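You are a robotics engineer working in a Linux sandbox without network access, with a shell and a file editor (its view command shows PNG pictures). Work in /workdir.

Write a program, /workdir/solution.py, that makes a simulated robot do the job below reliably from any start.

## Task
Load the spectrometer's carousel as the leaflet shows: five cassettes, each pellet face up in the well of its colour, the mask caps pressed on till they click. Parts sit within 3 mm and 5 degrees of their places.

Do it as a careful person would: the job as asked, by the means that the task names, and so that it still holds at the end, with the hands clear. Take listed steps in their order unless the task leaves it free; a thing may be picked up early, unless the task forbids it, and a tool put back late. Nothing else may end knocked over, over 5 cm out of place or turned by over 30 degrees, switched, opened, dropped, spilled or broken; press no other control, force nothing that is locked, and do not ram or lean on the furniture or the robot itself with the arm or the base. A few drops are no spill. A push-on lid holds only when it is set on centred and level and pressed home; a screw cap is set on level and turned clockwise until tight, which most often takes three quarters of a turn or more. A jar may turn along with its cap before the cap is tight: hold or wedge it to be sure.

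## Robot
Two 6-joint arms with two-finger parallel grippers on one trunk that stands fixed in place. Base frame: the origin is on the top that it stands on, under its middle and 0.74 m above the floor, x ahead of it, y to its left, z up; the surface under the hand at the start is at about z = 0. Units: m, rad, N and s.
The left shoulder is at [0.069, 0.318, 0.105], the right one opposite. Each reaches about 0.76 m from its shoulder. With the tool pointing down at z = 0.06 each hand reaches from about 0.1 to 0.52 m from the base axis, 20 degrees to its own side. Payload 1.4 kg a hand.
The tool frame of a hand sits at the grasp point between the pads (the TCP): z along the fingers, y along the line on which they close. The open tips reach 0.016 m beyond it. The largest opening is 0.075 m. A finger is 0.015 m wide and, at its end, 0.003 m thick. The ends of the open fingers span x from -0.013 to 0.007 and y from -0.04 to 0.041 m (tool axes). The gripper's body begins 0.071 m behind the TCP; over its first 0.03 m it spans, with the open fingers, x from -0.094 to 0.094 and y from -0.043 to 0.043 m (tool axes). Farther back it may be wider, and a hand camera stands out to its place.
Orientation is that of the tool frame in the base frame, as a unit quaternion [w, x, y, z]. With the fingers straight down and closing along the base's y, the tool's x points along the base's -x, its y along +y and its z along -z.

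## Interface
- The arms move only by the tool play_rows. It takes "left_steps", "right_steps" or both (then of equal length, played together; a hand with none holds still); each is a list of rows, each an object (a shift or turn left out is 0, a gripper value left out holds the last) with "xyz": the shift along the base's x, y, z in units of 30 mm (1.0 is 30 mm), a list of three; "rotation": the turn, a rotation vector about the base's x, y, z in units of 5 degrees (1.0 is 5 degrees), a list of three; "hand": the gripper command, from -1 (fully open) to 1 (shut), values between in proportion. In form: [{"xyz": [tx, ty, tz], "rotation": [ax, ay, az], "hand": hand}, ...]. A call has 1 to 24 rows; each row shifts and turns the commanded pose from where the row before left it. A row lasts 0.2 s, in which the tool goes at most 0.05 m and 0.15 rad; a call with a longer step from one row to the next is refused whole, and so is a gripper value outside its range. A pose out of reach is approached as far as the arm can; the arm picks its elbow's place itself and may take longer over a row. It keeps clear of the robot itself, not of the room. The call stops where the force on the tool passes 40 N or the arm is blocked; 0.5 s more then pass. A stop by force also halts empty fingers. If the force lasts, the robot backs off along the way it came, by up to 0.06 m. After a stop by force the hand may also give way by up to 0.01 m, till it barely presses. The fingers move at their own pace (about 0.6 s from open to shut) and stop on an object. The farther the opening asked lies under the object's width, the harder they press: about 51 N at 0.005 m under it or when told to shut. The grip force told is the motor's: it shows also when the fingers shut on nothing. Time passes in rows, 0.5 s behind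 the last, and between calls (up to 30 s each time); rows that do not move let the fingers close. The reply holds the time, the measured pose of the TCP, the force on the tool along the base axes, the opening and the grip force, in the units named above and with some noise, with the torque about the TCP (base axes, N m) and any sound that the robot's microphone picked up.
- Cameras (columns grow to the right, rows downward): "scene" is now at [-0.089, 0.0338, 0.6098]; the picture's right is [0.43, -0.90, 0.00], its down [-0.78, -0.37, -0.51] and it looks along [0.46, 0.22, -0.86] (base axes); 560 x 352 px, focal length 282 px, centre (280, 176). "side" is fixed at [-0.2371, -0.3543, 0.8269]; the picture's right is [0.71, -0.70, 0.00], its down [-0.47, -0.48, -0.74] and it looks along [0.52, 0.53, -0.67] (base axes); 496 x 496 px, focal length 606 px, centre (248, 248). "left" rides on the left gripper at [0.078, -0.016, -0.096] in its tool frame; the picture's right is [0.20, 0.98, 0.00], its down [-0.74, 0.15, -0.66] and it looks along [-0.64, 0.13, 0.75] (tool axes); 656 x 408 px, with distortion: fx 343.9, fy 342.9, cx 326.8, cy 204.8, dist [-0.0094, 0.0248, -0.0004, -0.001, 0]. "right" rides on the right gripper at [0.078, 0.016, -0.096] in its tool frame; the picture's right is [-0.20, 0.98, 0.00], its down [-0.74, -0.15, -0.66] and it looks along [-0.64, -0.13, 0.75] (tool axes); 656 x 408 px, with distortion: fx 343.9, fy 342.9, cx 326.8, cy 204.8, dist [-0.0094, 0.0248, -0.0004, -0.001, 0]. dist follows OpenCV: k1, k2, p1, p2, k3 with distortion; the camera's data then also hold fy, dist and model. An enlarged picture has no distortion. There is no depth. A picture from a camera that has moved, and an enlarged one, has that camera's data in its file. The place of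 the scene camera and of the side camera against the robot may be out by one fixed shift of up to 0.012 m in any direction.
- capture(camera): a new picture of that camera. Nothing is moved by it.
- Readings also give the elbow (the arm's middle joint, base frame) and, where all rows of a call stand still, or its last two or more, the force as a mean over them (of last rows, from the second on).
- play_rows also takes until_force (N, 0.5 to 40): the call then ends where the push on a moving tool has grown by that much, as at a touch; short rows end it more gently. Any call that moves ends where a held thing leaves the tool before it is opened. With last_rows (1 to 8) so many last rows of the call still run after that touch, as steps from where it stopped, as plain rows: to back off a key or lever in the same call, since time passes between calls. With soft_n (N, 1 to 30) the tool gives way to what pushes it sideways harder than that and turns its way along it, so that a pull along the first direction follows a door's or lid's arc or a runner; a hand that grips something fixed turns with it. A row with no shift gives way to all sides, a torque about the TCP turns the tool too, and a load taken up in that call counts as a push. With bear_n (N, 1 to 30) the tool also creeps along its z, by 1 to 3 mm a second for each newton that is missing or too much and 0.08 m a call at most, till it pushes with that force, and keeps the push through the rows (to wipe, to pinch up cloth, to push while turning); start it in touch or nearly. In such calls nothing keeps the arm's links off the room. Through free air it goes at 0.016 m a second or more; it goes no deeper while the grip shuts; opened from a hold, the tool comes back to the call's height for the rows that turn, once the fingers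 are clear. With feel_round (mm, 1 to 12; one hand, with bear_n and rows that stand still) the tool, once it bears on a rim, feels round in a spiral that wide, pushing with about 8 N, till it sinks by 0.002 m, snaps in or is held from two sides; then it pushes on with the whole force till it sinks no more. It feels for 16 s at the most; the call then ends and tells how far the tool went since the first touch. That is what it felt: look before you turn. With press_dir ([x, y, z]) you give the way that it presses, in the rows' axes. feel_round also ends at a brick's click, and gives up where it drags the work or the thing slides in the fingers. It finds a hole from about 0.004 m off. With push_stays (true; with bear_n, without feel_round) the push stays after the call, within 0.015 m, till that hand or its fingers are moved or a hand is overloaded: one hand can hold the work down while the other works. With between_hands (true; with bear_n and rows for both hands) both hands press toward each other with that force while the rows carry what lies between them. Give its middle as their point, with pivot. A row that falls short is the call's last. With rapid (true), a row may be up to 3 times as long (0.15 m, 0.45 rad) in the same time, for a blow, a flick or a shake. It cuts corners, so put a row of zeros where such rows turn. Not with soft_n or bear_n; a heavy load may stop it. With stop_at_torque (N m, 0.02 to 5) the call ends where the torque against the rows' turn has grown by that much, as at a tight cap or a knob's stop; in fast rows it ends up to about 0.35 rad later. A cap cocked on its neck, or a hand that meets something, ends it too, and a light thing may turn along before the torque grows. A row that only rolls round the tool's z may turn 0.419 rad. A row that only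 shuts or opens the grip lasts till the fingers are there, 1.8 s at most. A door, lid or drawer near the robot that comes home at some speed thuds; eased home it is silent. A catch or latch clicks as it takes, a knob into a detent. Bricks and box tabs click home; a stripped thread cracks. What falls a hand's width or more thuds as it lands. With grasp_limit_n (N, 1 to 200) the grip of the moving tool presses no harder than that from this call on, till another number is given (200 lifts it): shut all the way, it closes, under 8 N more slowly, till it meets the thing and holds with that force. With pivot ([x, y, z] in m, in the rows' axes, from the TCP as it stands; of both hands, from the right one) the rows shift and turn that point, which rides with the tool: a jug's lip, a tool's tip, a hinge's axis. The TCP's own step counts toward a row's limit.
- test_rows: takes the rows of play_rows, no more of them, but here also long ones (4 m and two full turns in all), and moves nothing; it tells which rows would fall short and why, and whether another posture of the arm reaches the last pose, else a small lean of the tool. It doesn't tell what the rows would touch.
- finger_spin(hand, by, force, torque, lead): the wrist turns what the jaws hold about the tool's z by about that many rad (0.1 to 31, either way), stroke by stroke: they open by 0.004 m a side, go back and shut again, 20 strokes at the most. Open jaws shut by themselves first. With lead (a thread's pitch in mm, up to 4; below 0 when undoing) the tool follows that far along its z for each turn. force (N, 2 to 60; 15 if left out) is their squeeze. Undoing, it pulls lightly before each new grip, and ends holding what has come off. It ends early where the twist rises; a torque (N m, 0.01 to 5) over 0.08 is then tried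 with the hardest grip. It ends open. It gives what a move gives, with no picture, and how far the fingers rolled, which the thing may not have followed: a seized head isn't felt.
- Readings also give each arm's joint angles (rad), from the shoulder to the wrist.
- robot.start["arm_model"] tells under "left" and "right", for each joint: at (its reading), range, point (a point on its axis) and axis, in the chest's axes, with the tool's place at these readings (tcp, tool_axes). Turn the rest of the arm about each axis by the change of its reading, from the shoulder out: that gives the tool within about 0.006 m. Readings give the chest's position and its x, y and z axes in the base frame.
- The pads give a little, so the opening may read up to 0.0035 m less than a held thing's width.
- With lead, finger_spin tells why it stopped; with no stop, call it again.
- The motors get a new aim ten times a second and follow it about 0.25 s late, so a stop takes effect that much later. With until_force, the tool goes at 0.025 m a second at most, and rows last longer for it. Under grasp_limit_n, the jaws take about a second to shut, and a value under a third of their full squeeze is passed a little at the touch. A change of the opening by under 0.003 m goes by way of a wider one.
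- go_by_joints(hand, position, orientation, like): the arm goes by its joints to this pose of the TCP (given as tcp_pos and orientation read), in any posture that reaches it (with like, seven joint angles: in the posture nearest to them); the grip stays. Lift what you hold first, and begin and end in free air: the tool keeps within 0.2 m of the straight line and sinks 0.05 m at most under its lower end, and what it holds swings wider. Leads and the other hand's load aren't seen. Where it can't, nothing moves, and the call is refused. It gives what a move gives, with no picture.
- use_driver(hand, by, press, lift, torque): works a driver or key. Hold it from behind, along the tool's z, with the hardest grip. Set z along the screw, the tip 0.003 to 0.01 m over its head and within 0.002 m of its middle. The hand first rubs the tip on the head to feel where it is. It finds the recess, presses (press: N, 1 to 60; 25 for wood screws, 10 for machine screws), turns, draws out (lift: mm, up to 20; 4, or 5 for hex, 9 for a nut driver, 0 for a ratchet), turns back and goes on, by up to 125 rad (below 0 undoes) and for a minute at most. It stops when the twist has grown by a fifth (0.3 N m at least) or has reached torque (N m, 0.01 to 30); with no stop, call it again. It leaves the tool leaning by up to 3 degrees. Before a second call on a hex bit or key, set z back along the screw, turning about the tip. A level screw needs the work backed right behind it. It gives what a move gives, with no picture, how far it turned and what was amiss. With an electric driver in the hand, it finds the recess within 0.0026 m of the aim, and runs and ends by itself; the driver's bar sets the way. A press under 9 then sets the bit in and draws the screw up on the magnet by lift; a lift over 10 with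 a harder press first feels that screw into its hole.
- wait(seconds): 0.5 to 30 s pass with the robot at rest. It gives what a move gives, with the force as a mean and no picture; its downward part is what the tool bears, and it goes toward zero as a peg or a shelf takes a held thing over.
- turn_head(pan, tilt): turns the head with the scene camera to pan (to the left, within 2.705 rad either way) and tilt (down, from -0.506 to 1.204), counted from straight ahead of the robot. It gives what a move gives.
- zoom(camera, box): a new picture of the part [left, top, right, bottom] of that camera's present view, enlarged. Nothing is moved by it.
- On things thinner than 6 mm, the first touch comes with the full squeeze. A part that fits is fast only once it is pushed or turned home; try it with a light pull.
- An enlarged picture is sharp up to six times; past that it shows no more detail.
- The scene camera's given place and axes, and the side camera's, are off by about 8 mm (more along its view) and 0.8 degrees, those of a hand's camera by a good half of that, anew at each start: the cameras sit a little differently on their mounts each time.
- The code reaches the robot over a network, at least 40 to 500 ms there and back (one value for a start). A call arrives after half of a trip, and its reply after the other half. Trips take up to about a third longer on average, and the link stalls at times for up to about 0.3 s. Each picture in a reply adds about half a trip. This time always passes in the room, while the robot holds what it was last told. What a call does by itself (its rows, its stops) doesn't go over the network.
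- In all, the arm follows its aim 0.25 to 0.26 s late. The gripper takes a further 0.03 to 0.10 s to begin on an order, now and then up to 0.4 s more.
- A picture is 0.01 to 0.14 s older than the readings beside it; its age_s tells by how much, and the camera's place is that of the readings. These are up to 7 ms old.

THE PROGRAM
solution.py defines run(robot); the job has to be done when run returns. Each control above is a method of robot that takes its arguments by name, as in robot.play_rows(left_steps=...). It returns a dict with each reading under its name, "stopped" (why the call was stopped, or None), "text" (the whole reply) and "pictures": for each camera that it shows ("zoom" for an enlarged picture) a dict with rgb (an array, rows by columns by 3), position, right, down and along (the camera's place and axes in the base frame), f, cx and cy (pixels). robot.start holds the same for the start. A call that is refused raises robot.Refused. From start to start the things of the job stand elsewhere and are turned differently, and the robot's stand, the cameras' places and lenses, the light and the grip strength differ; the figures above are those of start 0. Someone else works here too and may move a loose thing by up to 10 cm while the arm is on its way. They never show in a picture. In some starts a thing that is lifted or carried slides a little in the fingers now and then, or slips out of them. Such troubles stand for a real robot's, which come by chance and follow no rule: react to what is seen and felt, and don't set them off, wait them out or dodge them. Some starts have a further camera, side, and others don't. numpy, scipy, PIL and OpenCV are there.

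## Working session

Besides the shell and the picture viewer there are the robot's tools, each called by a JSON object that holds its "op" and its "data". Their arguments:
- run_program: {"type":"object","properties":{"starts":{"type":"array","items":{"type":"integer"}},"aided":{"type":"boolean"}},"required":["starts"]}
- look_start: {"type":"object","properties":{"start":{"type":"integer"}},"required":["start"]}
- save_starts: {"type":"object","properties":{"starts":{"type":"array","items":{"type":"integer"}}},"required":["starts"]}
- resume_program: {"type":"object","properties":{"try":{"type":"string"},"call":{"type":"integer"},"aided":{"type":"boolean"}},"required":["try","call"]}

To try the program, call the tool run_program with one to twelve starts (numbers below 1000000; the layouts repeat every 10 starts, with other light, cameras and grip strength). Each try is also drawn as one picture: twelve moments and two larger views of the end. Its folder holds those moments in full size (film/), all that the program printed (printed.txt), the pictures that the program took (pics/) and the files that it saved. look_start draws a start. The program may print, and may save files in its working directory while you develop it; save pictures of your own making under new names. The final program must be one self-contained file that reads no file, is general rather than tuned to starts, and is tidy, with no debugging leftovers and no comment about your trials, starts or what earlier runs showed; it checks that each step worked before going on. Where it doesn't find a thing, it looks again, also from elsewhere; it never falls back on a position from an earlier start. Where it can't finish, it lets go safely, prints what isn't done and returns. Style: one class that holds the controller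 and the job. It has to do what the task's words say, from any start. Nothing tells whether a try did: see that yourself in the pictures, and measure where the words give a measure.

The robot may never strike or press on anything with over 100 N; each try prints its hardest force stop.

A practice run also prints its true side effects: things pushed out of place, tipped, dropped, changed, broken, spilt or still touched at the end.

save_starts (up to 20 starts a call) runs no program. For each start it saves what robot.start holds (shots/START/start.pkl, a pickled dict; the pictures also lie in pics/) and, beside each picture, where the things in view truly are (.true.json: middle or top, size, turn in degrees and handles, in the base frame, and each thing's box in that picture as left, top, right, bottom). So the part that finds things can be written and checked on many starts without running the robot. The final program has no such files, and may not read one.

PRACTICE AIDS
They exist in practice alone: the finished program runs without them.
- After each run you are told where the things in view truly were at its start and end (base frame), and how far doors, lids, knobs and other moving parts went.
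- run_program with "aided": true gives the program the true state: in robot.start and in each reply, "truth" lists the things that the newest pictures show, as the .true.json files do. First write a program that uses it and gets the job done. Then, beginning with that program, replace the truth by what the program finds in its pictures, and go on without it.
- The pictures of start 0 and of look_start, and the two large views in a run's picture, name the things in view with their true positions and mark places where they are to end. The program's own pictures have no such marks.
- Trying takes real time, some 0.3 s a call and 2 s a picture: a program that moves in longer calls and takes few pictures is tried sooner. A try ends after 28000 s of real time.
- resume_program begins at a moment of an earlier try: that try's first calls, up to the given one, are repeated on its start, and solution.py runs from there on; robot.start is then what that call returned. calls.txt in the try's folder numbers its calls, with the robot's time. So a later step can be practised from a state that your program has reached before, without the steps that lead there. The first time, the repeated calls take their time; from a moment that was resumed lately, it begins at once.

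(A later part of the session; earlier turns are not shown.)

```bash
cd /workdir/dev; cat src/c_vision.py src/d_map.py
```

```text
    # ---------------------------------------------------------------- pictures

    def view_of(self, camera, picture):
        """A picture without distortion, with what is needed to work out where it was taken."""
        focal = np.array([picture["f"], picture.get("fy") or picture["f"]])
        centre = np.array([picture["cx"], picture["cy"]]) - 0.5
        rgb = np.ascontiguousarray(picture["rgb"][..., :3], np.uint8)
        if np.any(picture.get("dist")):
            lens = np.array([[focal[0], 0, centre[0]], [0, focal[1], centre[1]], [0, 0, 1]])
            maps = cv2.initUndistortRectifyMap(lens, np.array(picture["dist"], float), None, lens,
                                               rgb.shape[1::-1], cv2.CV_32FC1)
            rgb = cv2.remap(rgb, *maps, cv2.INTER_CUBIC, borderMode=cv2.BORDER_REPLICATE)
        view = Record(camera=camera, rgb=rgb, focal=focal, centre=centre, levels={}, focus=None,
                      size=np.array(rgb.shape[1::-1]), covered=np.zeros(rgb.shape[:2], np.uint8),
                      given=(np.array(picture["position"]), self.axes_of(picture)))
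        if camera in SIDE:
            view.joints = self.joints(camera)
        self.place_view(view)
        if camera in SIDE:
            self.cover_fingers(view, self.reading[camera + "_opening"])
        self.find_table(view)
        return view

    def preview(self, arm, joints):
        """The view that a hand's camera would have at a posture, without a picture."""
        picture = self.robot.start["pictures"][arm]
        view = Record(camera=arm, joints=joints, focal=np.full(2, picture["f"]), size=np.array(picture["rgb"].shape[1::-1]),
                      centre=np.array([picture["cx"], picture["cy"]]), covered=np.zeros(picture["rgb"].shape[:2], np.uint8))
        self.place_view(view)
        return view

    @staticmethod
    def axes_of(picture):
        return Rotation.from_matrix(np.array([picture[k] for k in ("right", "down", "along")]).T).as_matrix()

    def cover_fingers(self, view, opening):
        """Marks the pixels that the hand itself takes up."""
        place, axes = self.pose(view.camera, view.joints)
        palm = np.array([(x, y, z) for x in (-0.08, 0.008) for y in (-0.05, 0.05) for z in (-0.07, -0.075)])
        for points in (*finger_points(opening), palm):
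            pixels = self.project(view, place + points @ axes.T)[0]
            cv2.fillConvexPoly(view.covered, cv2.convexHull(np.int32(pixels)), 1)
        slack = np.sqrt(self.spread[BLOCK[view.camera], BLOCK[view.camera]][MOUNT_SHIFT, MOUNT_SHIFT].trace())
        view.covered = cv2.dilate(view.covered, np.ones((2 * int(2 + 1500 * slack) + 1,) * 2, np.uint8))

    def find_table(self, view):
        """Works out each pixel's tone against the table's: redness, yellowness and brightness."""
        tone = np.log(cv2.GaussianBlur(view.rgb, (0, 0), 1) + np.float32(8)) @ np.float32([[1, 0, 0], [-1, 1, 1], [0, -1, 0]])
        samples = self.sample(view, tone, GROUND[self.bare][::5])
        if len(samples) > 40 or view.camera not in self.table_tone:
            self.table_tone[view.camera] = np.median(samples if len(samples) else tone.reshape(-1, 3), 0)
        view.tone = tone - self.table_tone[view.camera]
        view.table = (abs(view.tone - (0, 0.01, -0.15)) < (0.04, 0.06, 0.5)).all(-1) & (view.covered == 0)
        view.table &= view.rgb[..., 2] < 250

    def sample(self, view, image, points):
        """An image's values at those points that the picture shows."""
        pixels, depth = self.project(view, points)
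        at = np.int32(pixels[(depth > 0.03) & self.open_at(view, pixels)] + 0.5)
        return image[at[:, 1], at[:, 0]]

    @staticmethod
    def project(view, points):
        """Pixels and depths of points."""
        local = (points - view.eye) @ view.axes
        depth = local[..., 2]
        return view.centre + view.focal * local[..., :2] / np.maximum(depth, 0.01)[..., None], depth

    @staticmethod
    def open_at(view, pixels, margin=2):
        """Whether pixels lie in the picture and off the hand."""
        inside = ((pixels > margin) & (pixels < view.size - 1 - margin)).all(-1)
        at = np.int32(np.clip(pixels, 0, view.size - 1))
        return inside & (view.covered[at[..., 1], at[..., 0]] == 0)

    @staticmethod
    def level(view, step):
        """The picture shrunk by a factor, with its edges as complex numbers of the doubled angle."""
        if step not in view.levels:
            lab = cv2.cvtColor(view.rgb.astype(np.float32) / 255, cv2.COLOR_RGB2Lab)
            lab = np.ascontiguousarray(cv2.GaussianBlur(lab, (0, 0), 0.7 * step)[::step, ::step])
            across, down = (cv2.Scharr(lab, -1, *order) / 32 for order in ((1, 0), (0, 1)))
            doubled = ((across + 1j * down) ** 2).sum(2)
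            power = abs(doubled)
            faint = max(0.5, 2.5 * np.sqrt(np.median(power)))
            thin = cv2.Canny(np.int16(across * 100), np.int16(down * 100), 50 * faint, 50 * faint,
                             L2gradient=True) > 0
            field = thin * doubled / (power + faint ** 2)
            real, imag = (3 * cv2.GaussianBlur(np.float32(part), (0, 0), 1.1) for part in (field.real, field.imag))
            field = (real + 1j * imag) / np.maximum(1, np.hypot(real, imag))
            view.levels[step] = Record(lab=lab, field=field, faint=faint)
        return view.levels[step]

    def outline(self, view, kind, foot, axis):
        """Points on a thing's edges, their pixels, their normals there, and which face the camera."""
        form = KINDS[kind]
        foot, axis = foot[..., None, :], axis[..., None, :]
        toward = view.eye - foot
        toward = toward - (toward * axis).sum(-1, keepdims=True) * axis
        reach, ahead = norm(toward), unit(toward)
        aside = np.cross(axis, ahead)
        angle = form.angle + form.flank * np.arccos(np.minimum(1, form.radius / (reach + 1e-9)))
        cos, sin = np.cos(angle)[..., None], np.sin(angle)[..., None]
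        points = foot + form.r[:, None] * (cos * ahead + sin * aside) + form.z[:, None] * axis
        tangents = np.where(form.flank[:, None] != 0, axis, cos * aside - sin * ahead)
        pixels, depth = self.project(view, points)
        along = self.project(view, points + 1e-4 * tangents)[0] - pixels
        normals = np.exp(1j * np.arctan2(along[..., 0], -along[..., 1]))
        facing = np.where(form.flank != 0, reach > 1.3 * form.radius,
                          form.side * (reach * cos[..., 0] - form.r) >= 0)
        return points, pixels, normals, facing & (depth > 0.03) & self.open_at(view, pixels)

    @staticmethod
    def shadowed(view, points, screens):
        """Which points are hidden from the camera by upright cylinders (x, y, radius, foot, top)."""
        if not len(screens):
            return np.zeros(len(points), bool)
        x, y, radius, foot, top = np.asarray(screens).T[:, :, None]
        ray = view.eye - points
        rise = np.maximum(ray[:, 2], 1e-6)
        first = np.maximum(0, (foot - points[:, 2]) / rise)
        last = np.minimum(1, (top - points[:, 2]) / rise)
        dx, dy = points[:, 0] - x, points[:, 1] - y
        nearest = np.clip(-(dx * ray[:, 0] + dy * ray[:, 1]) / (norm(ray[:, :2]) ** 2 + 1e-12), first, last)
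        return ((first < last) & (np.hypot(dx + nearest * ray[:, 0], dy + nearest * ray[:, 1]) < radius)).any(0)

    def agreement(self, view, kind, feet, axes, step, use=True):
        """How well the picture's edges follow the outline at each of many poses, from -1 to 1."""
        field = self.level(view, step).field
        _, pixels, normals, shown = self.outline(view, kind, feet, axes)
        shown = shown & use
        at = np.int32(np.clip(pixels / step + 0.5, 0, np.array(field.shape[::-1]) - 1))
        match = (field[at[..., 1], at[..., 0]] * normals.conj() ** 2).real
        return (match * shown).sum(-1) / np.maximum(shown.sum(-1), 0.6 * np.mean(use) * shown.shape[-1])

    def step_for(self, view, kind, foot):
        """The shrinking factor at which a thing's radius takes some 10 to 20 pixels."""
        size = view.focal[0] * KINDS[kind].radius / np.maximum(self.project(view, foot)[1], 0.03)
        return 2 ** np.int32(np.clip(np.log2(size / 10), 0, 3))

    def fit(self, view, kind, foot, axis=UP, screens=(), lean=0.03):
        """Moves a thing's outline onto the picture's edges, from coarse to fine.

        Returns its pose, the share of the visible outline that lies on an edge, the share that is
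        visible and the covariance of the middle of its top.
        """
        form = KINDS[kind]
        top = foot + form.height * axis
        ray, far = unit(top - view.eye), norm(top - view.eye)
        prior = np.diag([0, 0, 0] + [lean ** -2] * 3) + np.pad(np.eye(3) / (0.03 * far) ** 2, (0, 3))
        offsets, change = np.arange(-3.5, 3.6, 0.5), np.zeros(6)
        steps = [step for step in (8, 4, 2, 1) if step <= self.step_for(view, kind, foot)]
        for step in sorted(2 * steps + [1], reverse=True):
            level = self.level(view, step)
            now_top, now_axis = top + change[:3], spin(change[3:]) @ axis
            points, pixels, normals, shown = self.outline(view, kind, now_top - form.height * now_axis, now_axis)
            shown &= ~self.shadowed(view, points, screens)
            if shown.sum() < 12:
                return None
            points, pixels, normals = points[shown], pixels[shown], normals[shown]
            line = (pixels[:, 0] + 1j * pixels[:, 1])[:, None] / step + normals[:, None] * offsets
            profile, left, right = (
                cv2.remap(level.lab, np.float32(at.real), np.float32(at.imag), cv2.INTER_LINEAR,
                          borderMode=cv2.BORDER_REPLICATE)
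                for at in (line, line + 1j * normals[:, None], line - 1j * normals[:, None]))
            slope = norm(profile[:, 2:] - profile[:, :-2])
            skew = norm(left - right)[:, 1:-1] / 2
            peak = (slope[:, 1:-1] >= slope[:, 2:]) & (slope[:, 1:-1] > slope[:, :-2])
            peak &= (slope > np.maximum(0.7 * level.faint, 2 * skew))[:, 1:-1]
            best = (peak * slope[:, 1:-1] ** 0.5 * np.exp(-offsets[2:-2] ** 2 / 3)).argmax(1)
            before, at, after = (slope[np.arange(len(best)), best + k] for k in range(3))
            miss = offsets[2:-2][best] + 0.25 * (before - after) / np.minimum(before - 2 * at + after, -1e-6)
            miss = np.where(peak.any(1), miss, 9.0)
            normal = np.stack([normals.real, normals.imag], 1)
            depth = (points - view.eye) @ view.axes[:, 2]
            pull = np.c_[normal * view.focal, -(normal * (pixels - view.centre)).sum(1)] @ view.axes.T
            pull = pull / depth[:, None] / step
            rows, move = np.c_[pull, np.cross(points - now_top, pull)], np.zeros(6)
            for scale in (1.5, 0.8, 0.5):
                trust = peak.any(1) * at / (at + level.faint) / (1 + ((miss - rows @ move) / scale) ** 2)
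                information = rows.T @ (trust[:, None] * rows) + prior
                move = np.linalg.solve(information, rows.T @ (trust * miss) - prior @ change)
            change += move
        top, axis = top + change[:3], spin(change[3:]) @ axis
        slack = 0.5 + 0.00025 * view.focal[0] / far
        pixel = far / view.focal[0]
        spread = (np.linalg.inv(information)[:3, :3] + np.eye(3) * (0.00015 ** 2 + (0.5 * pixel) ** 2)
                  + np.outer(ray, ray) * (far * (0.003 + 0.25 * pixel / form.radius)) ** 2)
        return Record(kind=kind, top=top, axis=axis, foot=top - form.height * axis, spread=spread,
                      quality=np.mean(abs(miss - rows @ move) < slack), shown=shown.mean())

    def search(self, view, kind, height, near=None, within=np.inf, screens=(), most=10):
        """Fits for the likeliest places of an upright thing whose foot is at a height."""
        form, found = KINDS[kind], []
        use, steps = True, (1, 2, 4, 8)
        if near is not None:
            steps = (self.step_for(view, kind, near),)
            use = ~self.shadowed(view, self.outline(view, kind, near, UP)[0], screens)
        for step in steps:
            pixels = np.dstack(np.meshgrid(*(np.arange(0, size, 1.5 * step) for size in view.size)))
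            rays = np.dstack([(pixels - view.centre) / view.focal, np.ones(pixels.shape[:2])]) @ view.axes.T
            depth = (view.eye[2] - height - form.height) / np.maximum(-rays[..., 2], 1e-6)
            feet = view.eye + rays * depth[..., None] - form.height * UP
            tried = (depth > 0.04) & (depth < view.focal[0] * form.radius / 6)
            if near is None:
                tried &= (self.step_for(view, kind, feet) == step) & self.in_reach(feet)
                tried &= view.focus is None or norm(feet - view.focus) < 0.15
                tried &= self.stands_out(view, kind, step)[np.int32(pixels[..., 1]), np.int32(pixels[..., 0])]
            else:
                tried &= norm(feet - near) < within + 2 * step * depth / view.focal[0]
            score = np.zeros(depth.shape, np.float32)
            if tried.any():
                batches = np.array_split(feet[tried], 1 + tried.sum() // 500)
                score[tried] = np.concatenate([self.agreement(view, kind, batch, UP, step, use) for batch in batches])
            peaks = (score > 0.22) & (score == cv2.dilate(score, np.ones((5, 5), np.uint8)))
            found += zip(score[peaks], feet[peaks])
        found.sort(key=lambda entry: -entry[0])
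        fits = (self.fit(view, kind, foot, UP, screens) for _, foot in found[:most])
        return [fit for fit in fits if fit]

    @staticmethod
    def in_reach(points):
        return np.minimum(*(norm(points[..., :2] - foot[:2]) for foot in FOOT.values())) < 0.86

    def stands_out(self, view, kind, step):
        """Pixels that could be the middle of such a thing: not table, but with table or edges near."""
        def share(mask, size):
            return cv2.blur(np.float32(mask), (size * step + 1,) * 2)

        likely = (share(view.table, 12) < 0.6) & (view.covered == 0)
        if kind == "well":
            return likely & (share(self.tinted(view.tone, "body"), 10) > 0.6) & (share(view.table, 200) > 0.03)
        if kind != "pellet":
            likely &= share(self.tinted(view.tone, kind), 24) > 0.25
        return likely & (share(view.table, 64) > 0.12)

    @staticmethod
    def tinted(tones, kind):
        red, yellow = tones[..., 0], tones[..., 1]
        if kind == "support":
            return (yellow < -0.45) & (red < -0.25)
        if kind == "cap":
            return (yellow > 0.1) & (red > -0.15) & (red < 0.35) & (red < yellow)
        return (abs(red + 0.08) < 0.17) & (abs(yellow + 0.19) < 0.2)

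    @staticmethod
    def circle(centre, radius, axis=UP):
        first = unit(np.cross(axis, (0.6, 0.8, 0.01)))
        angles = np.radians(np.arange(0, 360, 10))[:, None]
        return centre + radius * (np.cos(angles) * first + np.sin(angles) * np.cross(axis, first))
< truncated lines 252-275 >
...ing = ring[~self.shadowed(view, ring, [(*fit.foot[:2], form.radius + 0.002, fit.foot[2], fit.top[2])])]
        return self.sample(view, view.table, ring).sum() / max(len(ring), 1)

    # ---------------------------------------------------------------- the map and its filter

    def foot(self, thing):
        return np.r_[self.state[thing.slot], thing.height]

    def top(self, thing):
        return self.foot(thing) + KINDS[thing.kind].height * thing.axis

    def set_down(self, thing, foot, spread, axis=UP):
        """Enters a thing in the map at a place that is known within a spread."""
        if thing.slot is None:
            thing.slot = slice(len(self.state), len(self.state) + 2)
            self.state, self.spread = np.pad(self.state, (0, 2)), np.pad(self.spread, (0, 2))
        self.state[thing.slot], thing.height, thing.axis = foot[:2], foot[2], axis
        self.spread[thing.slot], self.spread[:, thing.slot] = 0, 0
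        self.spread[thing.slot, thing.slot] = np.eye(2) * spread ** 2
        self.forget(thing)
        self.things.append(thing)

    def forget(self, thing):
        if thing in self.things:
            self.things.remove(thing)

    def loose(self, kind):
        return [thing for thing in self.things if thing.kind == kind and thing.well is None]

    def sensitivity(self, view, point, slot):
        """How a point's seeming place moves with the filter's state; with no slot it rides with the tool."""
        arm = point - view.eye
        rows = np.zeros((3, len(self.state)))
        block = rows[:, BLOCK[view.camera]]
        block[:] = np.cross(arm, view.turns).T - view.shifts.T
        if slot is None:
            block[:, :MOUNT_SHIFT.start] = block[:, MOUNT_TURN.stop:] = 0
        else:
            rows[:2, slot] = np.eye(2)
        return rows

    def correct(self, view, expected, seen, spread, slot=None, trial=False):
        """Takes in where a point was seen, unless that is too far off; tells how far, in deviations."""
        rows = self.sensitivity(view, expected, slot)
        cross = self.spread @ rows.T
        weights = np.linalg.inv(1.005 * rows @ cross + spread)
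        surprise = np.sqrt((seen - expected) @ weights @ (seen - expected))
        if surprise < GATE and not trial:
            self.state += cross @ weights @ (seen - expected)
            self.spread -= cross @ weights @ cross.T
            self.spread = (self.spread + self.spread.T) / 2
            self.place_view(view)
        return surprise

    def begin_view(self, view):
        """Renews the errors that change from pose to pose and works out what each does to the camera."""
        block = BLOCK[view.camera]
        drift = np.arange(72)[block][DRIFT if view.camera in SIDE else TILT]
        fresh = ARM_SPREAD[DRIFT] if view.camera in SIDE else SCENE_SPREAD[TILT]
        kept = 0.0
        if view.camera in SIDE and self.last_view[view.camera]:
            kept = 0.95 * np.exp(-norm(view.joints - self.last_view[view.camera].joints) / 0.5)
        self.state[drift] *= kept
        self.spread[drift] *= kept
        self.spread[:, drift] *= kept
        self.spread[drift, drift] += (1 - kept ** 2) * fresh ** 2
        self.last_view[view.camera] = view
        self.place_view(view)
        nudged = [self.camera_pose(view, self.state[block] + nudge) for nudge in 1e-6 * np.eye(block.stop - block.start)]
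        view.shifts = np.array([eye - view.eye for eye, _ in nudged]) / 1e-6
        view.turns = Rotation.from_matrix([axes @ view.axes.T for _, axes in nudged]).as_rotvec() / 1e-6

    def cylinder(self, thing):
        """An upright cylinder (x, y, radius, foot, top) round a thing."""
        form = KINDS[thing.kind]
        middle, lean = self.foot(thing) + form.height / 2 * thing.axis, norm(thing.axis[:2])
        half = form.height / 2 * abs(thing.axis[2]) + form.radius * lean
        return (*middle[:2], np.hypot(form.radius, form.height / 2 * lean), middle[2] - half, middle[2] + half)

    def fixtures(self):
        """Cylinders round the carousel and round the robot's pole and feet."""
        found = [(0, 0, 0.052, 0, 0.045), (0, 0, 0.044, 0.04, 0.075)]
        found += [(0.01 - 0.3 * z, 0, 0.027, z - 0.015, z + 0.015) for z in np.arange(0.06, 0.55, 0.03)]
        for arm in SIDE:
            x, y, _ = self.base(arm)
            found += [(x, y, 0.045, 0, 0.135)]
            found += [(x + dx, y + dy, 0.014, 0, 0.006) for dx in (-0.024, 0, 0.024) for dy in np.linspace(-0.088, 0.088, 10)]
        wells = self.loose("well")
        if len(wells) == 5:
            centre = self.carousel()
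            found += [(*centre[:2], DISC_RADIUS, 0, 0.022), (*centre[:2], 0.02, 0, 0.032)]
            red = unit(next(self.foot(well) for well in wells if well.colour == "red") - centre)
            for corner in turn(2, np.pi / 4 + np.arange(4) * np.pi / 2) @ red:
                found += [(*(centre + far * corner)[:2], (0.136 - far) * 0.72, 0, 0.012) for far in (0.1, 0.116, 0.127)]
        return found

    def obstacles(self, spared=()):
        return self.fixtures() + [self.cylinder(thing) for thing in self.things if thing not in spared]

    def around(self, part, spared=()):
        """The obstacles near a part, without those that it stands in or on."""
        foot, form = self.foot(part), KINDS[part.kind]
        return [(x, y, radius, low, top) for x, y, radius, low, top in self.obstacles([part, *spared])
                if np.hypot(x - foot[0], y - foot[1]) > 0.012 or top > foot[2] + form.hold + 0.004]

    def carousel(self):
        return np.mean([self.foot(well) for well in self.loose("well")], 0)

    def arm_cylinders(self, arm):
        centres, radii = self.body(arm, self.joints(arm))
        return [(x, y, radius, z - radius, z + radius) for (x, y, z), radius in zip(centres, radii) if radius > 0.015] + \
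               [(x, y, 0.03, z - 0.02, z + 0.02) for x, y, z in centres[radii == 0][::6]]

    def screens(self, view):
        """Cylinders that may hide things from a camera, apart from the things themselves."""
        found = [cylinder for cylinder in self.fixtures() if cylinder[4] > 0.015]
        for arm in SIDE:
            if arm != view.camera:
                found += self.arm_cylinders(arm)
            if self.held[arm]:
                form = KINDS[self.held[arm].part.kind]
                foot = self.held_pose(arm, view.joints if arm == view.camera else None)[0]
                found.append((*foot[:2], form.radius + 0.002, foot[2] - 0.001, foot[2] + form.height + 0.001))
        return found

    def held_pose(self, arm, joints=None):
        place, axes = self.pose(arm, joints)
        return place + axes @ self.held[arm].foot, axes @ self.held[arm].axis

    def match(self, view, thing):
        """Looks for a thing where it is expected. Returns its fit, if any, and how much of it should show."""
        form, foot, top = KINDS[thing.kind], self.foot(thing), self.top(thing)
        depth = self.project(view, top)[1]
        if not 0.04 < depth < view.focal[0] * form.radius / 6.5:
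            return None, 0
        points, _, _, shown = self.outline(view, thing.kind, foot, thing.axis)
        screens = view.screens + [self.cylinder(other) for other in self.things if other is not thing]
        if shown.mean() < 0.25 or (share := np.mean(shown & ~self.shadowed(view, points, screens))) < 0.25:
            return None, 0
        rows = self.sensitivity(view, top, thing.slot)
        unsure = 3 * np.sqrt(np.linalg.eigvalsh(view.axes[:, :2].T @ rows @ self.spread @ rows.T @ view.axes[:, :2])[1])
        vague = unsure * view.focal[0] / depth > 2.5 * self.step_for(view, thing.kind, foot)
        if vague and share < 0.45:
            return None, 0
        fits = [self.fit(view, thing.kind, foot, thing.axis, screens)]
        if vague:
            within = min(0.08, unsure * norm(view.eye - top) / (view.eye - top)[2])
            fits += self.search(view, thing.kind, thing.height, foot, within, screens, most=3)
        fits = [fit for fit in fits if fit and fit.quality > (0.42 if share > 0.6 else 0.55)
                and self.colour_of(view, fit, screens, strict=False) == thing.colour]
        for fit in fits:
            fit.surprise = self.correct(view, top, fit.top, fit.spread, thing.slot, trial=True)
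        fits = [fit for fit in fits if fit.surprise < GATE]
        plain = unsure < form.radius and view.focal[0] * form.radius / depth > 10 and unit(view.eye - top)[2] > 0.45
        return min(fits, key=lambda fit: fit.surprise ** 2 - 20 * fit.quality, default=None), share * plain

    def observe(self, view, discover=()):
        """Corrects the map with a picture, drops what has gone and enters new things of the given kinds."""
        self.begin_view(view)
        view.screens, view.seen = self.screens(view), []
        missed = []
        for thing in sorted(self.things, key=lambda thing: (thing.colour == "plain", norm(self.foot(thing) - view.eye))):
            fit, share = self.match(view, thing) if not thing.well or thing is thing.well.stack[-1] else (None, 0)
            if fit:
                self.correct(view, self.top(thing), fit.top, fit.spread, thing.slot)
                thing.score, thing.fit = min(thing.score + 1, 4), fit
                view.seen.append(thing)
            elif share > 0.5 and not thing.well and not thing.stack:
                missed.append((thing, share))
        for thing, share in missed:
            face = self.sample(view, view.table, self.circle(self.top(thing), KINDS[thing.kind].face, thing.axis))
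            thing.score -= 4 if face.sum() > 27 and thing.kind != "well" else share > 0.85
            if thing.score <= 0 and view.seen:
                self.lose(thing)
        for kind in discover:
            self.discover(view, kind)
        self.map_table(view, bool(discover) and view.focus is None)

    def lose(self, thing):
        self.forget(thing)
        self.doubt += np.exp(-(norm(GROUND - self.foot(thing)) / 0.12) ** 2)

    def discover(self, view, kind):
        form = KINDS[kind]
        height, enough = form.seat if kind == "well" else 0.0, 0.63 if kind == "pellet" else 0.54
        for fit in sorted(self.search(view, kind, height), key=lambda fit: -fit.quality):
            if fit.quality < 0.5 or fit.shown < 0.6:
                continue
            fit = self.fit(view, kind, fit.foot)
            colour = fit and self.colour_of(view, fit)
            if not colour or fit.quality < enough or (kind != "well" and self.table_around(view, fit) < 0.25):
                continue
            foot = view.eye + (fit.top - view.eye) * (view.eye[2] - height - form.height) / (view.eye - fit.top)[2]
            foot[2] = height
            rivals = [thing for thing in self.things if thing.kind == kind and thing.colour == colour != "plain"
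                      or norm((self.foot(thing) - foot)[:2]) < 0.8 * (form.radius + KINDS[thing.kind].radius)]
            if any(thing.well or thing.stack or thing.score > 1 or thing.fit.quality > fit.quality - 0.05
                   for thing in rivals):
                continue
            thing = Record(slot=None, kind=kind, colour=colour, well=None, score=1, fit=fit, stack=[], failures=0)
            self.set_down(thing, foot, 0.1)
            if self.correct(view, self.top(thing), fit.top, fit.spread, thing.slot) >= GATE:
                rivals = [thing]
            view.seen.append(thing)
            for rival in rivals:
                self.forget(rival)

    def map_table(self, view, searched):
        """Notes where the picture shows bare table, and lowers the doubt wherever it was searched."""
        pixels, depth = self.project(view, GROUND)
        cells = np.nonzero((depth > 0.05) & (depth < view.focal[0] / 450) & self.open_at(view, pixels, 8))
        table = cv2.morphologyEx(np.uint8(view.table), cv2.MORPH_OPEN, np.ones((9, 9), np.uint8))
        bare = self.sample(view, table, GROUND[cells]) > 0
        hidden = self.shadowed(view, GROUND[cells], view.screens + [self.cylinder(thing) for thing in self.things])
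        self.votes[cells] = np.clip(self.votes[cells] + np.where(bare, 1, -0.6 * ~hidden), -2, 3)
        self.bare[cells] = self.votes[cells] > 0
        if searched:
            self.doubt[cells] *= np.where(bare, 0.02, np.where(hidden, 0.9, 0.2))
        unknown = cv2.morphologyEx(np.uint8(~self.bare & ~self.taken() & ~self.near_base()), cv2.MORPH_OPEN,
                                   cv2.getStructuringElement(cv2.MORPH_ELLIPSE, (9, 9)))
        inside, outside = (cv2.distanceTransform(mask, cv2.DIST_L2, 5) for mask in (unknown, 1 - unknown))
        self.inland = CELL * (inside - outside)

    def taken(self):
        """The cells that known things stand on."""
        mask = np.zeros(self.bare.shape, np.uint8)
        for x, y, radius, foot, _ in self.obstacles():
            if foot < 0.03:
                cv2.circle(mask, [int(at) for at in self.cell(np.array([x, y]))[::-1]], int(radius / CELL), 1, -1)
        return mask > 0

    def near_base(self):
        return np.minimum(*(self.polar(arm, GROUND)[1] for arm in SIDE)) < 0.23

    @staticmethod
    def cell(points):
        at = np.clip(np.rint((points[..., :2] - GROUND[0, 0, :2]) / CELL), 0, np.array(GROUND.shape[:2]) - 1)
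        return tuple(np.moveaxis(at.astype(int), -1, 0))

    def find_fingertips(self, views):
        """Ties the hand's camera to its fingertips, which stay dark in every picture."""
        view, dark = views[-1], np.max([view.tone[..., 2] for view in views], 0) < -0.75
        place, axes = self.pose(view.camera, view.joints)
        for side in (-1, 1):
            tip = place + axes @ (FINGERTIP * (1, side, 1))
            pixel, depth = self.project(view, tip)
            left, top = np.int32(pixel) - 40
            count, labels, boxes, _ = cv2.connectedComponentsWithStats(np.uint8(dark[top:top + 90, left:left + 80]))
            fingers = [k for k in range(1, count) if boxes[k, 1] > 0 and boxes[k, 1] + boxes[k, 3] == 90]
            if fingers:
                rows, columns = np.nonzero(labels == max(fingers, key=lambda k: boxes[k, 4]))
                end = rows < rows.min() + 4
                found = np.array([left + columns[end].mean(), top + rows[end].mean() - 1.5])
                ray = view.axes @ np.r_[(found - view.centre) / view.focal, 1]
                self.correct(view, tip, view.eye + depth * ray, np.eye(3) * 0.0004 ** 2 + np.outer(ray, ray))

    def picture(self, camera, box=None):
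        reply = self.robot.zoom(camera=camera, box=box) if box else self.robot.capture(camera=camera)
        return self.view_of(camera, reply["pictures"]["zoom" if box else camera])

    def look(self, camera, discover=(), box=None, focus=None):
        """Takes a picture into the map; with a focus, new things are sought only round that point."""
        view = self.picture(camera, box)
        view.focus = focus
        self.observe(view, discover)
        return view
```

```bash
cd /workdir/dev; cat src/e_motion.py src/f_plan.py
```

```text
    # ---------------------------------------------------------------- moving

    @staticmethod
    def steps_between(path):
        """The tool's shifts and turns from each posture to the next."""
        places, axes = forward(np.asarray(path))
        turns = Rotation.from_matrix(axes[1:] @ axes[:-1].transpose(0, 2, 1)).as_rotvec()
        return np.diff(places[:, -1], axis=0), turns

    def rows_for(self, path):
        return [{"xyz": (shift / 0.03).tolist(), "rotation": (np.degrees(rotation) / 5).tolist()}
                for shift, rotation in zip(*self.steps_between(path))]

    def send(self, arm, commands, opening=None):
        """Plays a path of joint commands; raises RuntimeError where the arm doesn't get through."""
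        path = [self.command[arm]]
        for command in commands:
            shifts, turns = self.steps_between(np.linspace(path[-1], command, 9))
            count = 1 + int(8 * max(norm(shifts).max() / 0.044, norm(turns).max() / 0.135))
            path += list(np.linspace(path[-1], command, count + 1)[1:])
        rows = self.rows_for(path)
        if opening is not None:
            rows[0]["hand"] = float(1 - 2 * min(opening, WIDEST) / WIDEST)
        for first in range(0, len(rows), 24):
            self.reading = self.robot.play_rows(**{arm + "_steps": rows[first:first + 24]})
            self.snapped |= "snap" in self.reading["text"] or "click" in self.reading["text"]
            trouble = self.reading["stopped"] or ("out of reach" in self.reading["text"] and "it fell short")
            if trouble:
                self.take_up(arm)
                raise RuntimeError(f"the {arm} arm stopped: {trouble}")
        self.command[arm] = path[-1]

    def take_up(self, arm):
        """Makes the commanded pose known: the present one, or one a little above it."""
        for lift in (0.0, 0.03, 0.1):
            joints = np.clip(self.joints(arm) - lift * SHOULDER, LOWER, UPPER)
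            places, axes = forward(joints)
            sign = -SIDE[arm]
            like = [sign * joints[0], joints[1], 0.0, *joints[2:4], sign * joints[4] + np.pi / 2, sign * joints[5]]
            try:
                self.reading = self.robot.go_by_joints(
                    hand=arm, position=(FOOT[arm] + places[-1]).tolist(), like=[float(angle) for angle in like],
                    orientation=np.roll(Rotation.from_matrix(axes).as_quat(), 1).tolist())
            except self.robot.Refused:
                continue
            self.reading = self.robot.wait(seconds=0.5)
            break
        self.command[arm] = joints

    def follow(self, arm, path, opening=None, push=None, learn=False):
        """Takes the joints along a path, leading each by its friction, and leaves them unloaded.

        With push, a force at the fingertips is kept up on the way. With learn, the friction is
        corrected by what each joint falls short.
        """
        joints, way, commands = self.joints(arm), np.zeros(6, int), []
        far = abs(path[-1] - joints).max() > 0.03
        for goal in path:
            moving = abs(goal - joints) > 0.0012
            way, joints = np.where(moving, np.sign(goal - joints), way).astype(int), np.where(moving, goal, joints)
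            lag = LAG + LAG_PER_LOAD * abs(weight(joints)) + self.extra_lag[arm][way, range(6)]
            load = 0 if push is None else push @ self.jacobian(arm, joints, PAD) / STIFFNESS
            commands.append(joints + way * lag + load)
        self.send(arm, commands + commands[-1:] * (1 + far) + [joints + load], opening)
        if learn:
            short = np.clip(way * (joints - self.joints(arm)), -0.008, 0.008)
            self.extra_lag[arm][way, range(6)] = np.clip(self.extra_lag[arm][way, range(6)] + 0.5 * short,
                                                         -0.6 * LAG, 0.02)

    def grip(self, arm, opening):
        self.send(arm, [self.command[arm]], opening)
        return self.reading[arm + "_opening"]

    def check_way(self, arm, path):
        """Raises RuntimeError where the robot says that it would be in its own way on a path."""
        picked = [path[k] for k in np.unique(np.linspace(0, len(path) - 1, 24).astype(int))]
        reply = self.robot.test_rows(**{arm + "_steps": self.rows_for([self.command[arm], *picked])})
        if "hand would fall short" in reply["text"]:
            raise RuntimeError(reply["text"])

    def eased(self, corners):
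        """Postures along a path with corners, a row apart, spaced for a gentle start and end."""
        fine = np.vstack([np.linspace(first, last, 16) for first, last in zip(corners, corners[1:])])
        shifts, turns = self.steps_between(fine)
        rows = np.r_[0, np.cumsum(np.maximum(norm(shifts) / 0.036, norm(turns) / 0.105) + 1e-9)]
        counts = np.arange(1, int(rows[-1]) + 4)
        times = np.cumsum(np.minimum(1, np.minimum(counts / 2, counts[::-1] / 3)))
        return np.array([np.interp(times / times[-1] * rows[-1], rows, joint) for joint in fine.T]).T

    def raised(self, arm, joints, heights):
        """Postures with the tool higher by these heights: straight up, or else by the shoulder alone."""
        place, axes = self.pose(arm, joints)
        reach, heights = self.polar(arm, place)[1], np.reshape(heights, (-1, 1))
        straight = self.solve(arm, place + heights * UP, np.tile(axes, (len(heights), 1, 1)))
        if reach < 0.5 and np.isfinite(straight).all():
            return straight
        return joints - SHOULDER * heights / max(reach - 0.02, 0.1)

    def headroom(self, arm, joints, floor=CRUISE):
        """How far the hand, with what it holds, has to rise to be above a height."""
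        centres, radii = self.body(arm, joints)
        return floor - (centres[:-5, 2] - radii[:-5]).min()

    def rise(self, arm, floor=CRUISE, opening=None):
        height = self.headroom(arm, self.joints(arm), floor)
        if height > 0.004:
            self.follow(arm, self.raised(arm, self.joints(arm), np.r_[0.003, np.linspace(0, height, 6)[1:]]), opening)

    def settle(self, arm, point, target, tolerance, ahead=0.0):
        """Brings a point of the tool to a target with the shoulder and the wrist.

        With ahead, only the wrist moves: it aims so that lowering the shoulder by about that angle
        will bring the point there. Returns the angle that is then left.
        """
        for tries_left in range(5, -1, -1):
            joints = self.joints(arm) + ahead * SHOULDER
            place, axes = self.pose(arm, joints)
            jacobian, step = self.jacobian(arm, joints, point)[:, (1, 3, 4)], np.zeros(6)
            step[[1, 3, 4]] = np.linalg.solve(jacobian.T @ jacobian + 0.04 ** 2 * np.eye(3),
                                              jacobian.T @ (target - place - axes @ point))
            if ahead:
                ahead, step[1] = ahead + step[1], 0
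            if norm(jacobian @ step[[1, 3, 4]]) < tolerance or not tries_left:
                return ahead
            self.follow(arm, [self.joints(arm) + step], learn=True)

    # ---------------------------------------------------------------- planning

    def gaps(self, arm, joints, opening, cylinders, laden=True):
        """For each posture: the gap to known things, to ground never seen bare, and the lowest height."""
        centres, radii = self.body(arm, joints, opening, laden)
        centres, radii, upper_arm = centres[:, :-2], radii[:-2], centres[:, None, -5:]
        cylinders = np.array(cylinders)
        near = (cylinders[:, :2] + cylinders[:, 2:3] > centres[..., :2].min((0, 1)) - 0.07).all(1)
        near &= (cylinders[:, :2] - cylinders[:, 2:3] < centres[..., :2].max((0, 1)) + 0.07).all(1)
        x, y, radius, foot, top = np.float32(cylinders[near]).T
        east, north, high = np.float32(np.moveaxis(centres, -1, 0)[..., None])
        known = np.maximum(np.hypot(east - x, north - y) - radius, np.maximum(foot - high, high - top))
        known = (known.min(-1, initial=1) - radii - 0.003 * (radii > 0)).min(-1)
        own = (norm(centres[:, :-13, None] - upper_arm).min(-1) - radii[:-13]).min(-1) - 0.03
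        unknown = (centres[..., 2] / 6 - self.inland[self.cell(centres)] - radii).min(-1)
        return np.minimum(known, own), unknown, (centres[..., 2] - radii - 0.003 * (radii > 0)).min(-1)

    def risks(self, arm, joints, opening, cylinders):
        """What speaks against each of some postures at a part; infinite where one can't be taken."""
        costs, valid = np.full(len(joints), np.inf), np.isfinite(joints).all(-1)
        if valid.any():
            joints = joints[valid]
            known, unknown, lowest = self.gaps(arm, joints, opening, cylinders, laden=False)
            cost = 5 * np.exp(-known / 0.004) + 40 * np.clip(0.02 - unknown, 0, 0.1)
            cost += np.exp(-np.minimum(joints - LOWER, UPPER - joints) / 0.1).sum(-1)
            for other, shunned in self.shunned:
                cost += 3 * (other == arm) * np.exp(-(norm(joints - shunned) / 0.3) ** 2)
            costs[valid] = np.where((known > 0.0005) & (lowest > 0.001), cost, np.inf)
        return costs

    @staticmethod
    def hold_at(part, lean):
        """Where an upright part's foot and axis lie in the frame of a tool that grips it at a lean."""
        axis = attitude(0, lean).T @ UP
        across = np.interp(lean, (-0.6, 0.35, 1.0), (-0.007, -0.003, 0.002))
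        corner = min((x - across) * axis[0] for x in (-0.01, 0.005))
        return Record(part=part, lean=lean, axis=axis, aside=False,
                      foot=np.array([across, 0, PAD[2]]) - (KINDS[part.kind].hold - corner) * axis)

    def stance(self, arm, hold, foot, cylinders):
        """The best posture and opening for a hand whose part stands upright at a place, or None."""
        side = unit(np.cross(np.cross(hold.axis, (0, 1, 0)), hold.axis))
        axes = turn(2, self.polar(arm, foot)[0] + HEADINGS) @ np.array([np.cross(side, hold.axis), side, hold.axis])
        joints, found = self.solve(arm, foot - axes @ hold.foot, axes), []
        for margin, extra in ((0.007, 0), (0.0035, 1.5)):
            opening = 2 * (KINDS[hold.part.kind].radius + margin)
            costs = self.risks(arm, joints, opening, cylinders) + 0.7 * HEADINGS ** 2 + extra
            if np.isfinite(costs.min()):
                found.append(Record(arm=arm, hold=hold, opening=opening, cost=costs.min(), joints=joints[costs.argmin()]))
        return self.cheapest(found)

    @staticmethod
    def cheapest(plans):
        return min(filter(None, plans), key=lambda plan: plan.cost, default=None)

    def main_arm(self):
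        return min(SIDE, key=lambda arm: self.polar(arm, self.carousel())[1])

    def placing(self, hold, well):
        foot = np.r_[self.foot(well)[:2], KINDS[hold.part.kind].seat]
        return self.stance(self.main_arm(), hold, foot, self.obstacles([well, hold.part, *well.stack]))

    def plan(self, part, well=None, spared=()):
        """The cheapest way to take up a part: for a well, for setting it aside, or failing that to drag it nearer."""
        main, cylinders, plans = self.main_arm(), self.around(part, spared), []
        holds = [self.hold_at(part, lean) for lean in LEANS]
        placings = [well and self.placing(hold, well) for hold in holds]
        detour = 4 + min((placing.cost + 3 * (placing.hold.lean - 0.33) ** 2 for placing in placings if placing), default=0)
        for arm in SIDE:
            for hold, placing in zip(holds, placings):
                grasp = self.stance(arm, hold, self.foot(part), cylinders)
                if grasp:
                    direct = placing.cost + 30 * max(0, hold.lean - 0.55, 0.1 - hold.lean) if placing else np.inf
                    grasp.aside, grasp.stroke = arm != main or direct > detour, None
                    grasp.cost += 3 * (hold.lean - 0.33) ** 2 + (detour + 2 * (arm != main) if grasp.aside else direct)
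                    plans.append(grasp)
        return self.cheapest(plans) or self.cheapest(self.plan_drag(arm, part, cylinders) for arm in SIDE)

    def plan_drag(self, arm, part, cylinders):
        """A stroke that draws a far part toward the arm with the shut fingers on its top, or None."""
        form, top = KINDS[part.kind], self.top(part)
        bearing, reach = self.polar(arm, top)
        if reach < 0.62:
            return None
        x, y, radius, foot, _ = np.array(cylinders).T[..., None]
        length, plans = np.clip(reach - 0.63, 0.02, 0.04), []
        poses = [attitude(bearing + heading, lean, roll) for heading in np.arange(-0.5, 0.51, 0.1)
                 for lean in np.arange(1.05, 1.36, 0.05) for roll in (-np.pi / 2, np.pi / 2)]
        axes = np.array(poses)
        for veer in (0, -0.35, 0.35, -0.7, 0.7):
            way = -turn(2, bearing + veer)[:, 0]
            lane = top + np.linspace(0.3, 1, 4)[:, None] * length * way
            if ((np.hypot(lane[:, 0] - x, lane[:, 1] - y) < radius + form.radius + 0.002) & (foot < 0.03)).any():
                continue
            for beyond in (0.01, 0.005, 0.0, -0.005, -0.01):
                first = top - beyond * way
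                ends = [self.solve(arm, tip - axes @ PAD, axes) for tip in (first, first + length * way)]
                costs = sum(self.risks(arm, joints, 0, cylinders) for joints in ends) / 2
                costs += 20 + abs(veer) - 300 * beyond + 4 * (1 + axes[:, 2, 2])
                if np.isfinite(costs.min()):
                    plans.append(Record(arm=arm, hold=Record(part=part), opening=0, cost=costs.min(),
                                        joints=ends[0][costs.argmin()], stroke=length * way))
        return self.cheapest(plans)

    def plan_clearing(self, part, depth=2):
        """A plan for a neighbour that keeps the hand from a part, or None."""
        others = [thing for kind in ORDER for thing in self.loose(kind) if thing is not part]
        others = sorted(others, key=lambda thing: norm(self.foot(thing) - self.foot(part)))[:6]
        others = [thing for thing in others if norm(self.foot(thing) - self.foot(part)) < 0.2]
        blockers = [thing for thing in others if self.plan(part, spared=[thing])]
        if not blockers and self.plan(part, spared=others):
            blockers = others
        plan = self.cheapest(self.plan(thing) for thing in blockers)
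        if not plan and depth > 1:
            plan = self.cheapest(self.plan_clearing(thing, depth - 1) for thing in blockers[:3])
        return plan

    def plan_aside(self, arm):
        """A stance that sets the held part on free table where the main arm takes it easily, or None."""
        main, hold, cylinders = self.main_arm(), self.held[arm], self.obstacles()
        room = CELL * cv2.distanceTransform(np.uint8(self.bare & ~self.taken()), cv2.DIST_L2, 5)
        costs = 40 * np.maximum(0, 0.075 - room) + 1.5 * norm(GROUND - self.pose(arm)[0]) + norm(GROUND - self.carousel())
        costs += 10 * np.maximum(0, abs(self.polar(main, GROUND)[1] - 0.38) - 0.12)
        costs[room < KINDS[hold.part.kind].radius + 0.008], plans = np.inf, []
        for _ in range(60):
            spot, cost = GROUND.reshape(-1, 3)[costs.argmin()], costs.min()
            if len(plans) == 6 or np.isinf(cost):
                break
            costs[norm(GROUND - spot) < 0.04] = np.inf
            stance = self.stance(arm, hold, spot, cylinders)
            again = stance and self.cheapest(self.stance(main, self.hold_at(hold.part, lean), spot, cylinders)
                                             for lean in (0.2, 0.4))
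            if again:
                stance.cost, stance.foot = stance.cost + again.cost + cost, spot
                plans.append(stance)
        return self.cheapest(plans)

    def route(self, arm, goal, opening):
        """A path of postures to a goal that keeps clear of the things, by way of higher or more folded ones."""
        start, cylinders = self.joints(arm), self.obstacles()
        options = [[start, goal], [start, np.r_[goal[0], start[1:]], goal], [start, np.r_[start[0], goal[1:]], goal]]
        for height in (0.02, 0.04, 0.08):
            first, last = (self.raised(arm, joints, height)[0] for joints in (start, goal))
            options += [[start, first, goal], [start, last, goal], [start, first, last, goal]]
        for share in (0.3, 0.6, 1.0):
            first, last = (joints + share * (FOLDED - joints) * (1 - SWING) for joints in (start, goal))
            options += [[start, first, goal], [start, last, goal], [start, first, last, goal]]
        plans = []
        for corners in options:
            path = self.eased(corners)
            fine = np.vstack([start, path, (path[1:] + path[:-1]) / 2, goal])
            known, unknown, lowest = self.gaps(arm, fine, opening, cylinders)
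            if known.min() > min(0.003, known[0] - 0.001) and ((fine >= LOWER - 0.04) & (fine <= UPPER + 0.04)).all():
                cost = 0.1 * len(path) + 10 * np.exp(-known / 0.006).mean() + 10 * np.exp(-known.min() / 0.006)
                cost += 200 * np.clip(0.02 - unknown, 0, 0.1).mean() + 100 * np.clip(0.02 - unknown, 0, 0.1).max()
                plans.append(Record(path=path, cost=cost + 300 * max(0, CRUISE - 0.008 - lowest.min())))
        return [plan.path for plan in sorted(plans, key=lambda plan: plan.cost)]

    def make_room(self, arm, postures):
        """Folds the other arm and swings it to where it keeps clear of some postures of this one."""
        other = next(other for other in SIDE if other != arm)
        centres, radii = self.body(arm, np.array(postures))
        now = self.joints(other)

        def gap(joints):
            balls, sizes = self.body(other, joints)
            return (norm(centres[:, radii > 0, None] - balls[::3]) - radii[radii > 0, None] - sizes[::3]).min()

        if abs(now - FOLDED)[1:].max() > 0.1 or gap(now) < 0.05:
            swings = SIDE[other] * np.arange(-0.4, 2.3, 0.2)
            swing = max(swings, key=lambda swing: min(gap(FOLDED + swing * SWING), 0.09) - 0.005 * abs(swing - now[0]))
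            self.travel(other, FOLDED + swing * SWING, alone=True)

    def travel(self, arm, goal, opening=None, onward=(), alone=False):
        """Takes an arm to a posture through free air, if it can also go onward from there."""
        if abs(goal - self.joints(arm)).max() < 0.01 and opening is None:
            return None
        trouble = f"the {arm} arm has no free way"
        for path in self.route(arm, goal, self.reading[arm + "_opening"] if opening is None else opening)[:3]:
            if not alone:
                self.make_room(arm, [*path, *onward])
            try:
                self.check_way(arm, [*path, *onward])
            except RuntimeError as error:
                trouble = error
                continue
            return self.follow(arm, path, opening)
        raise RuntimeError(trouble)
```

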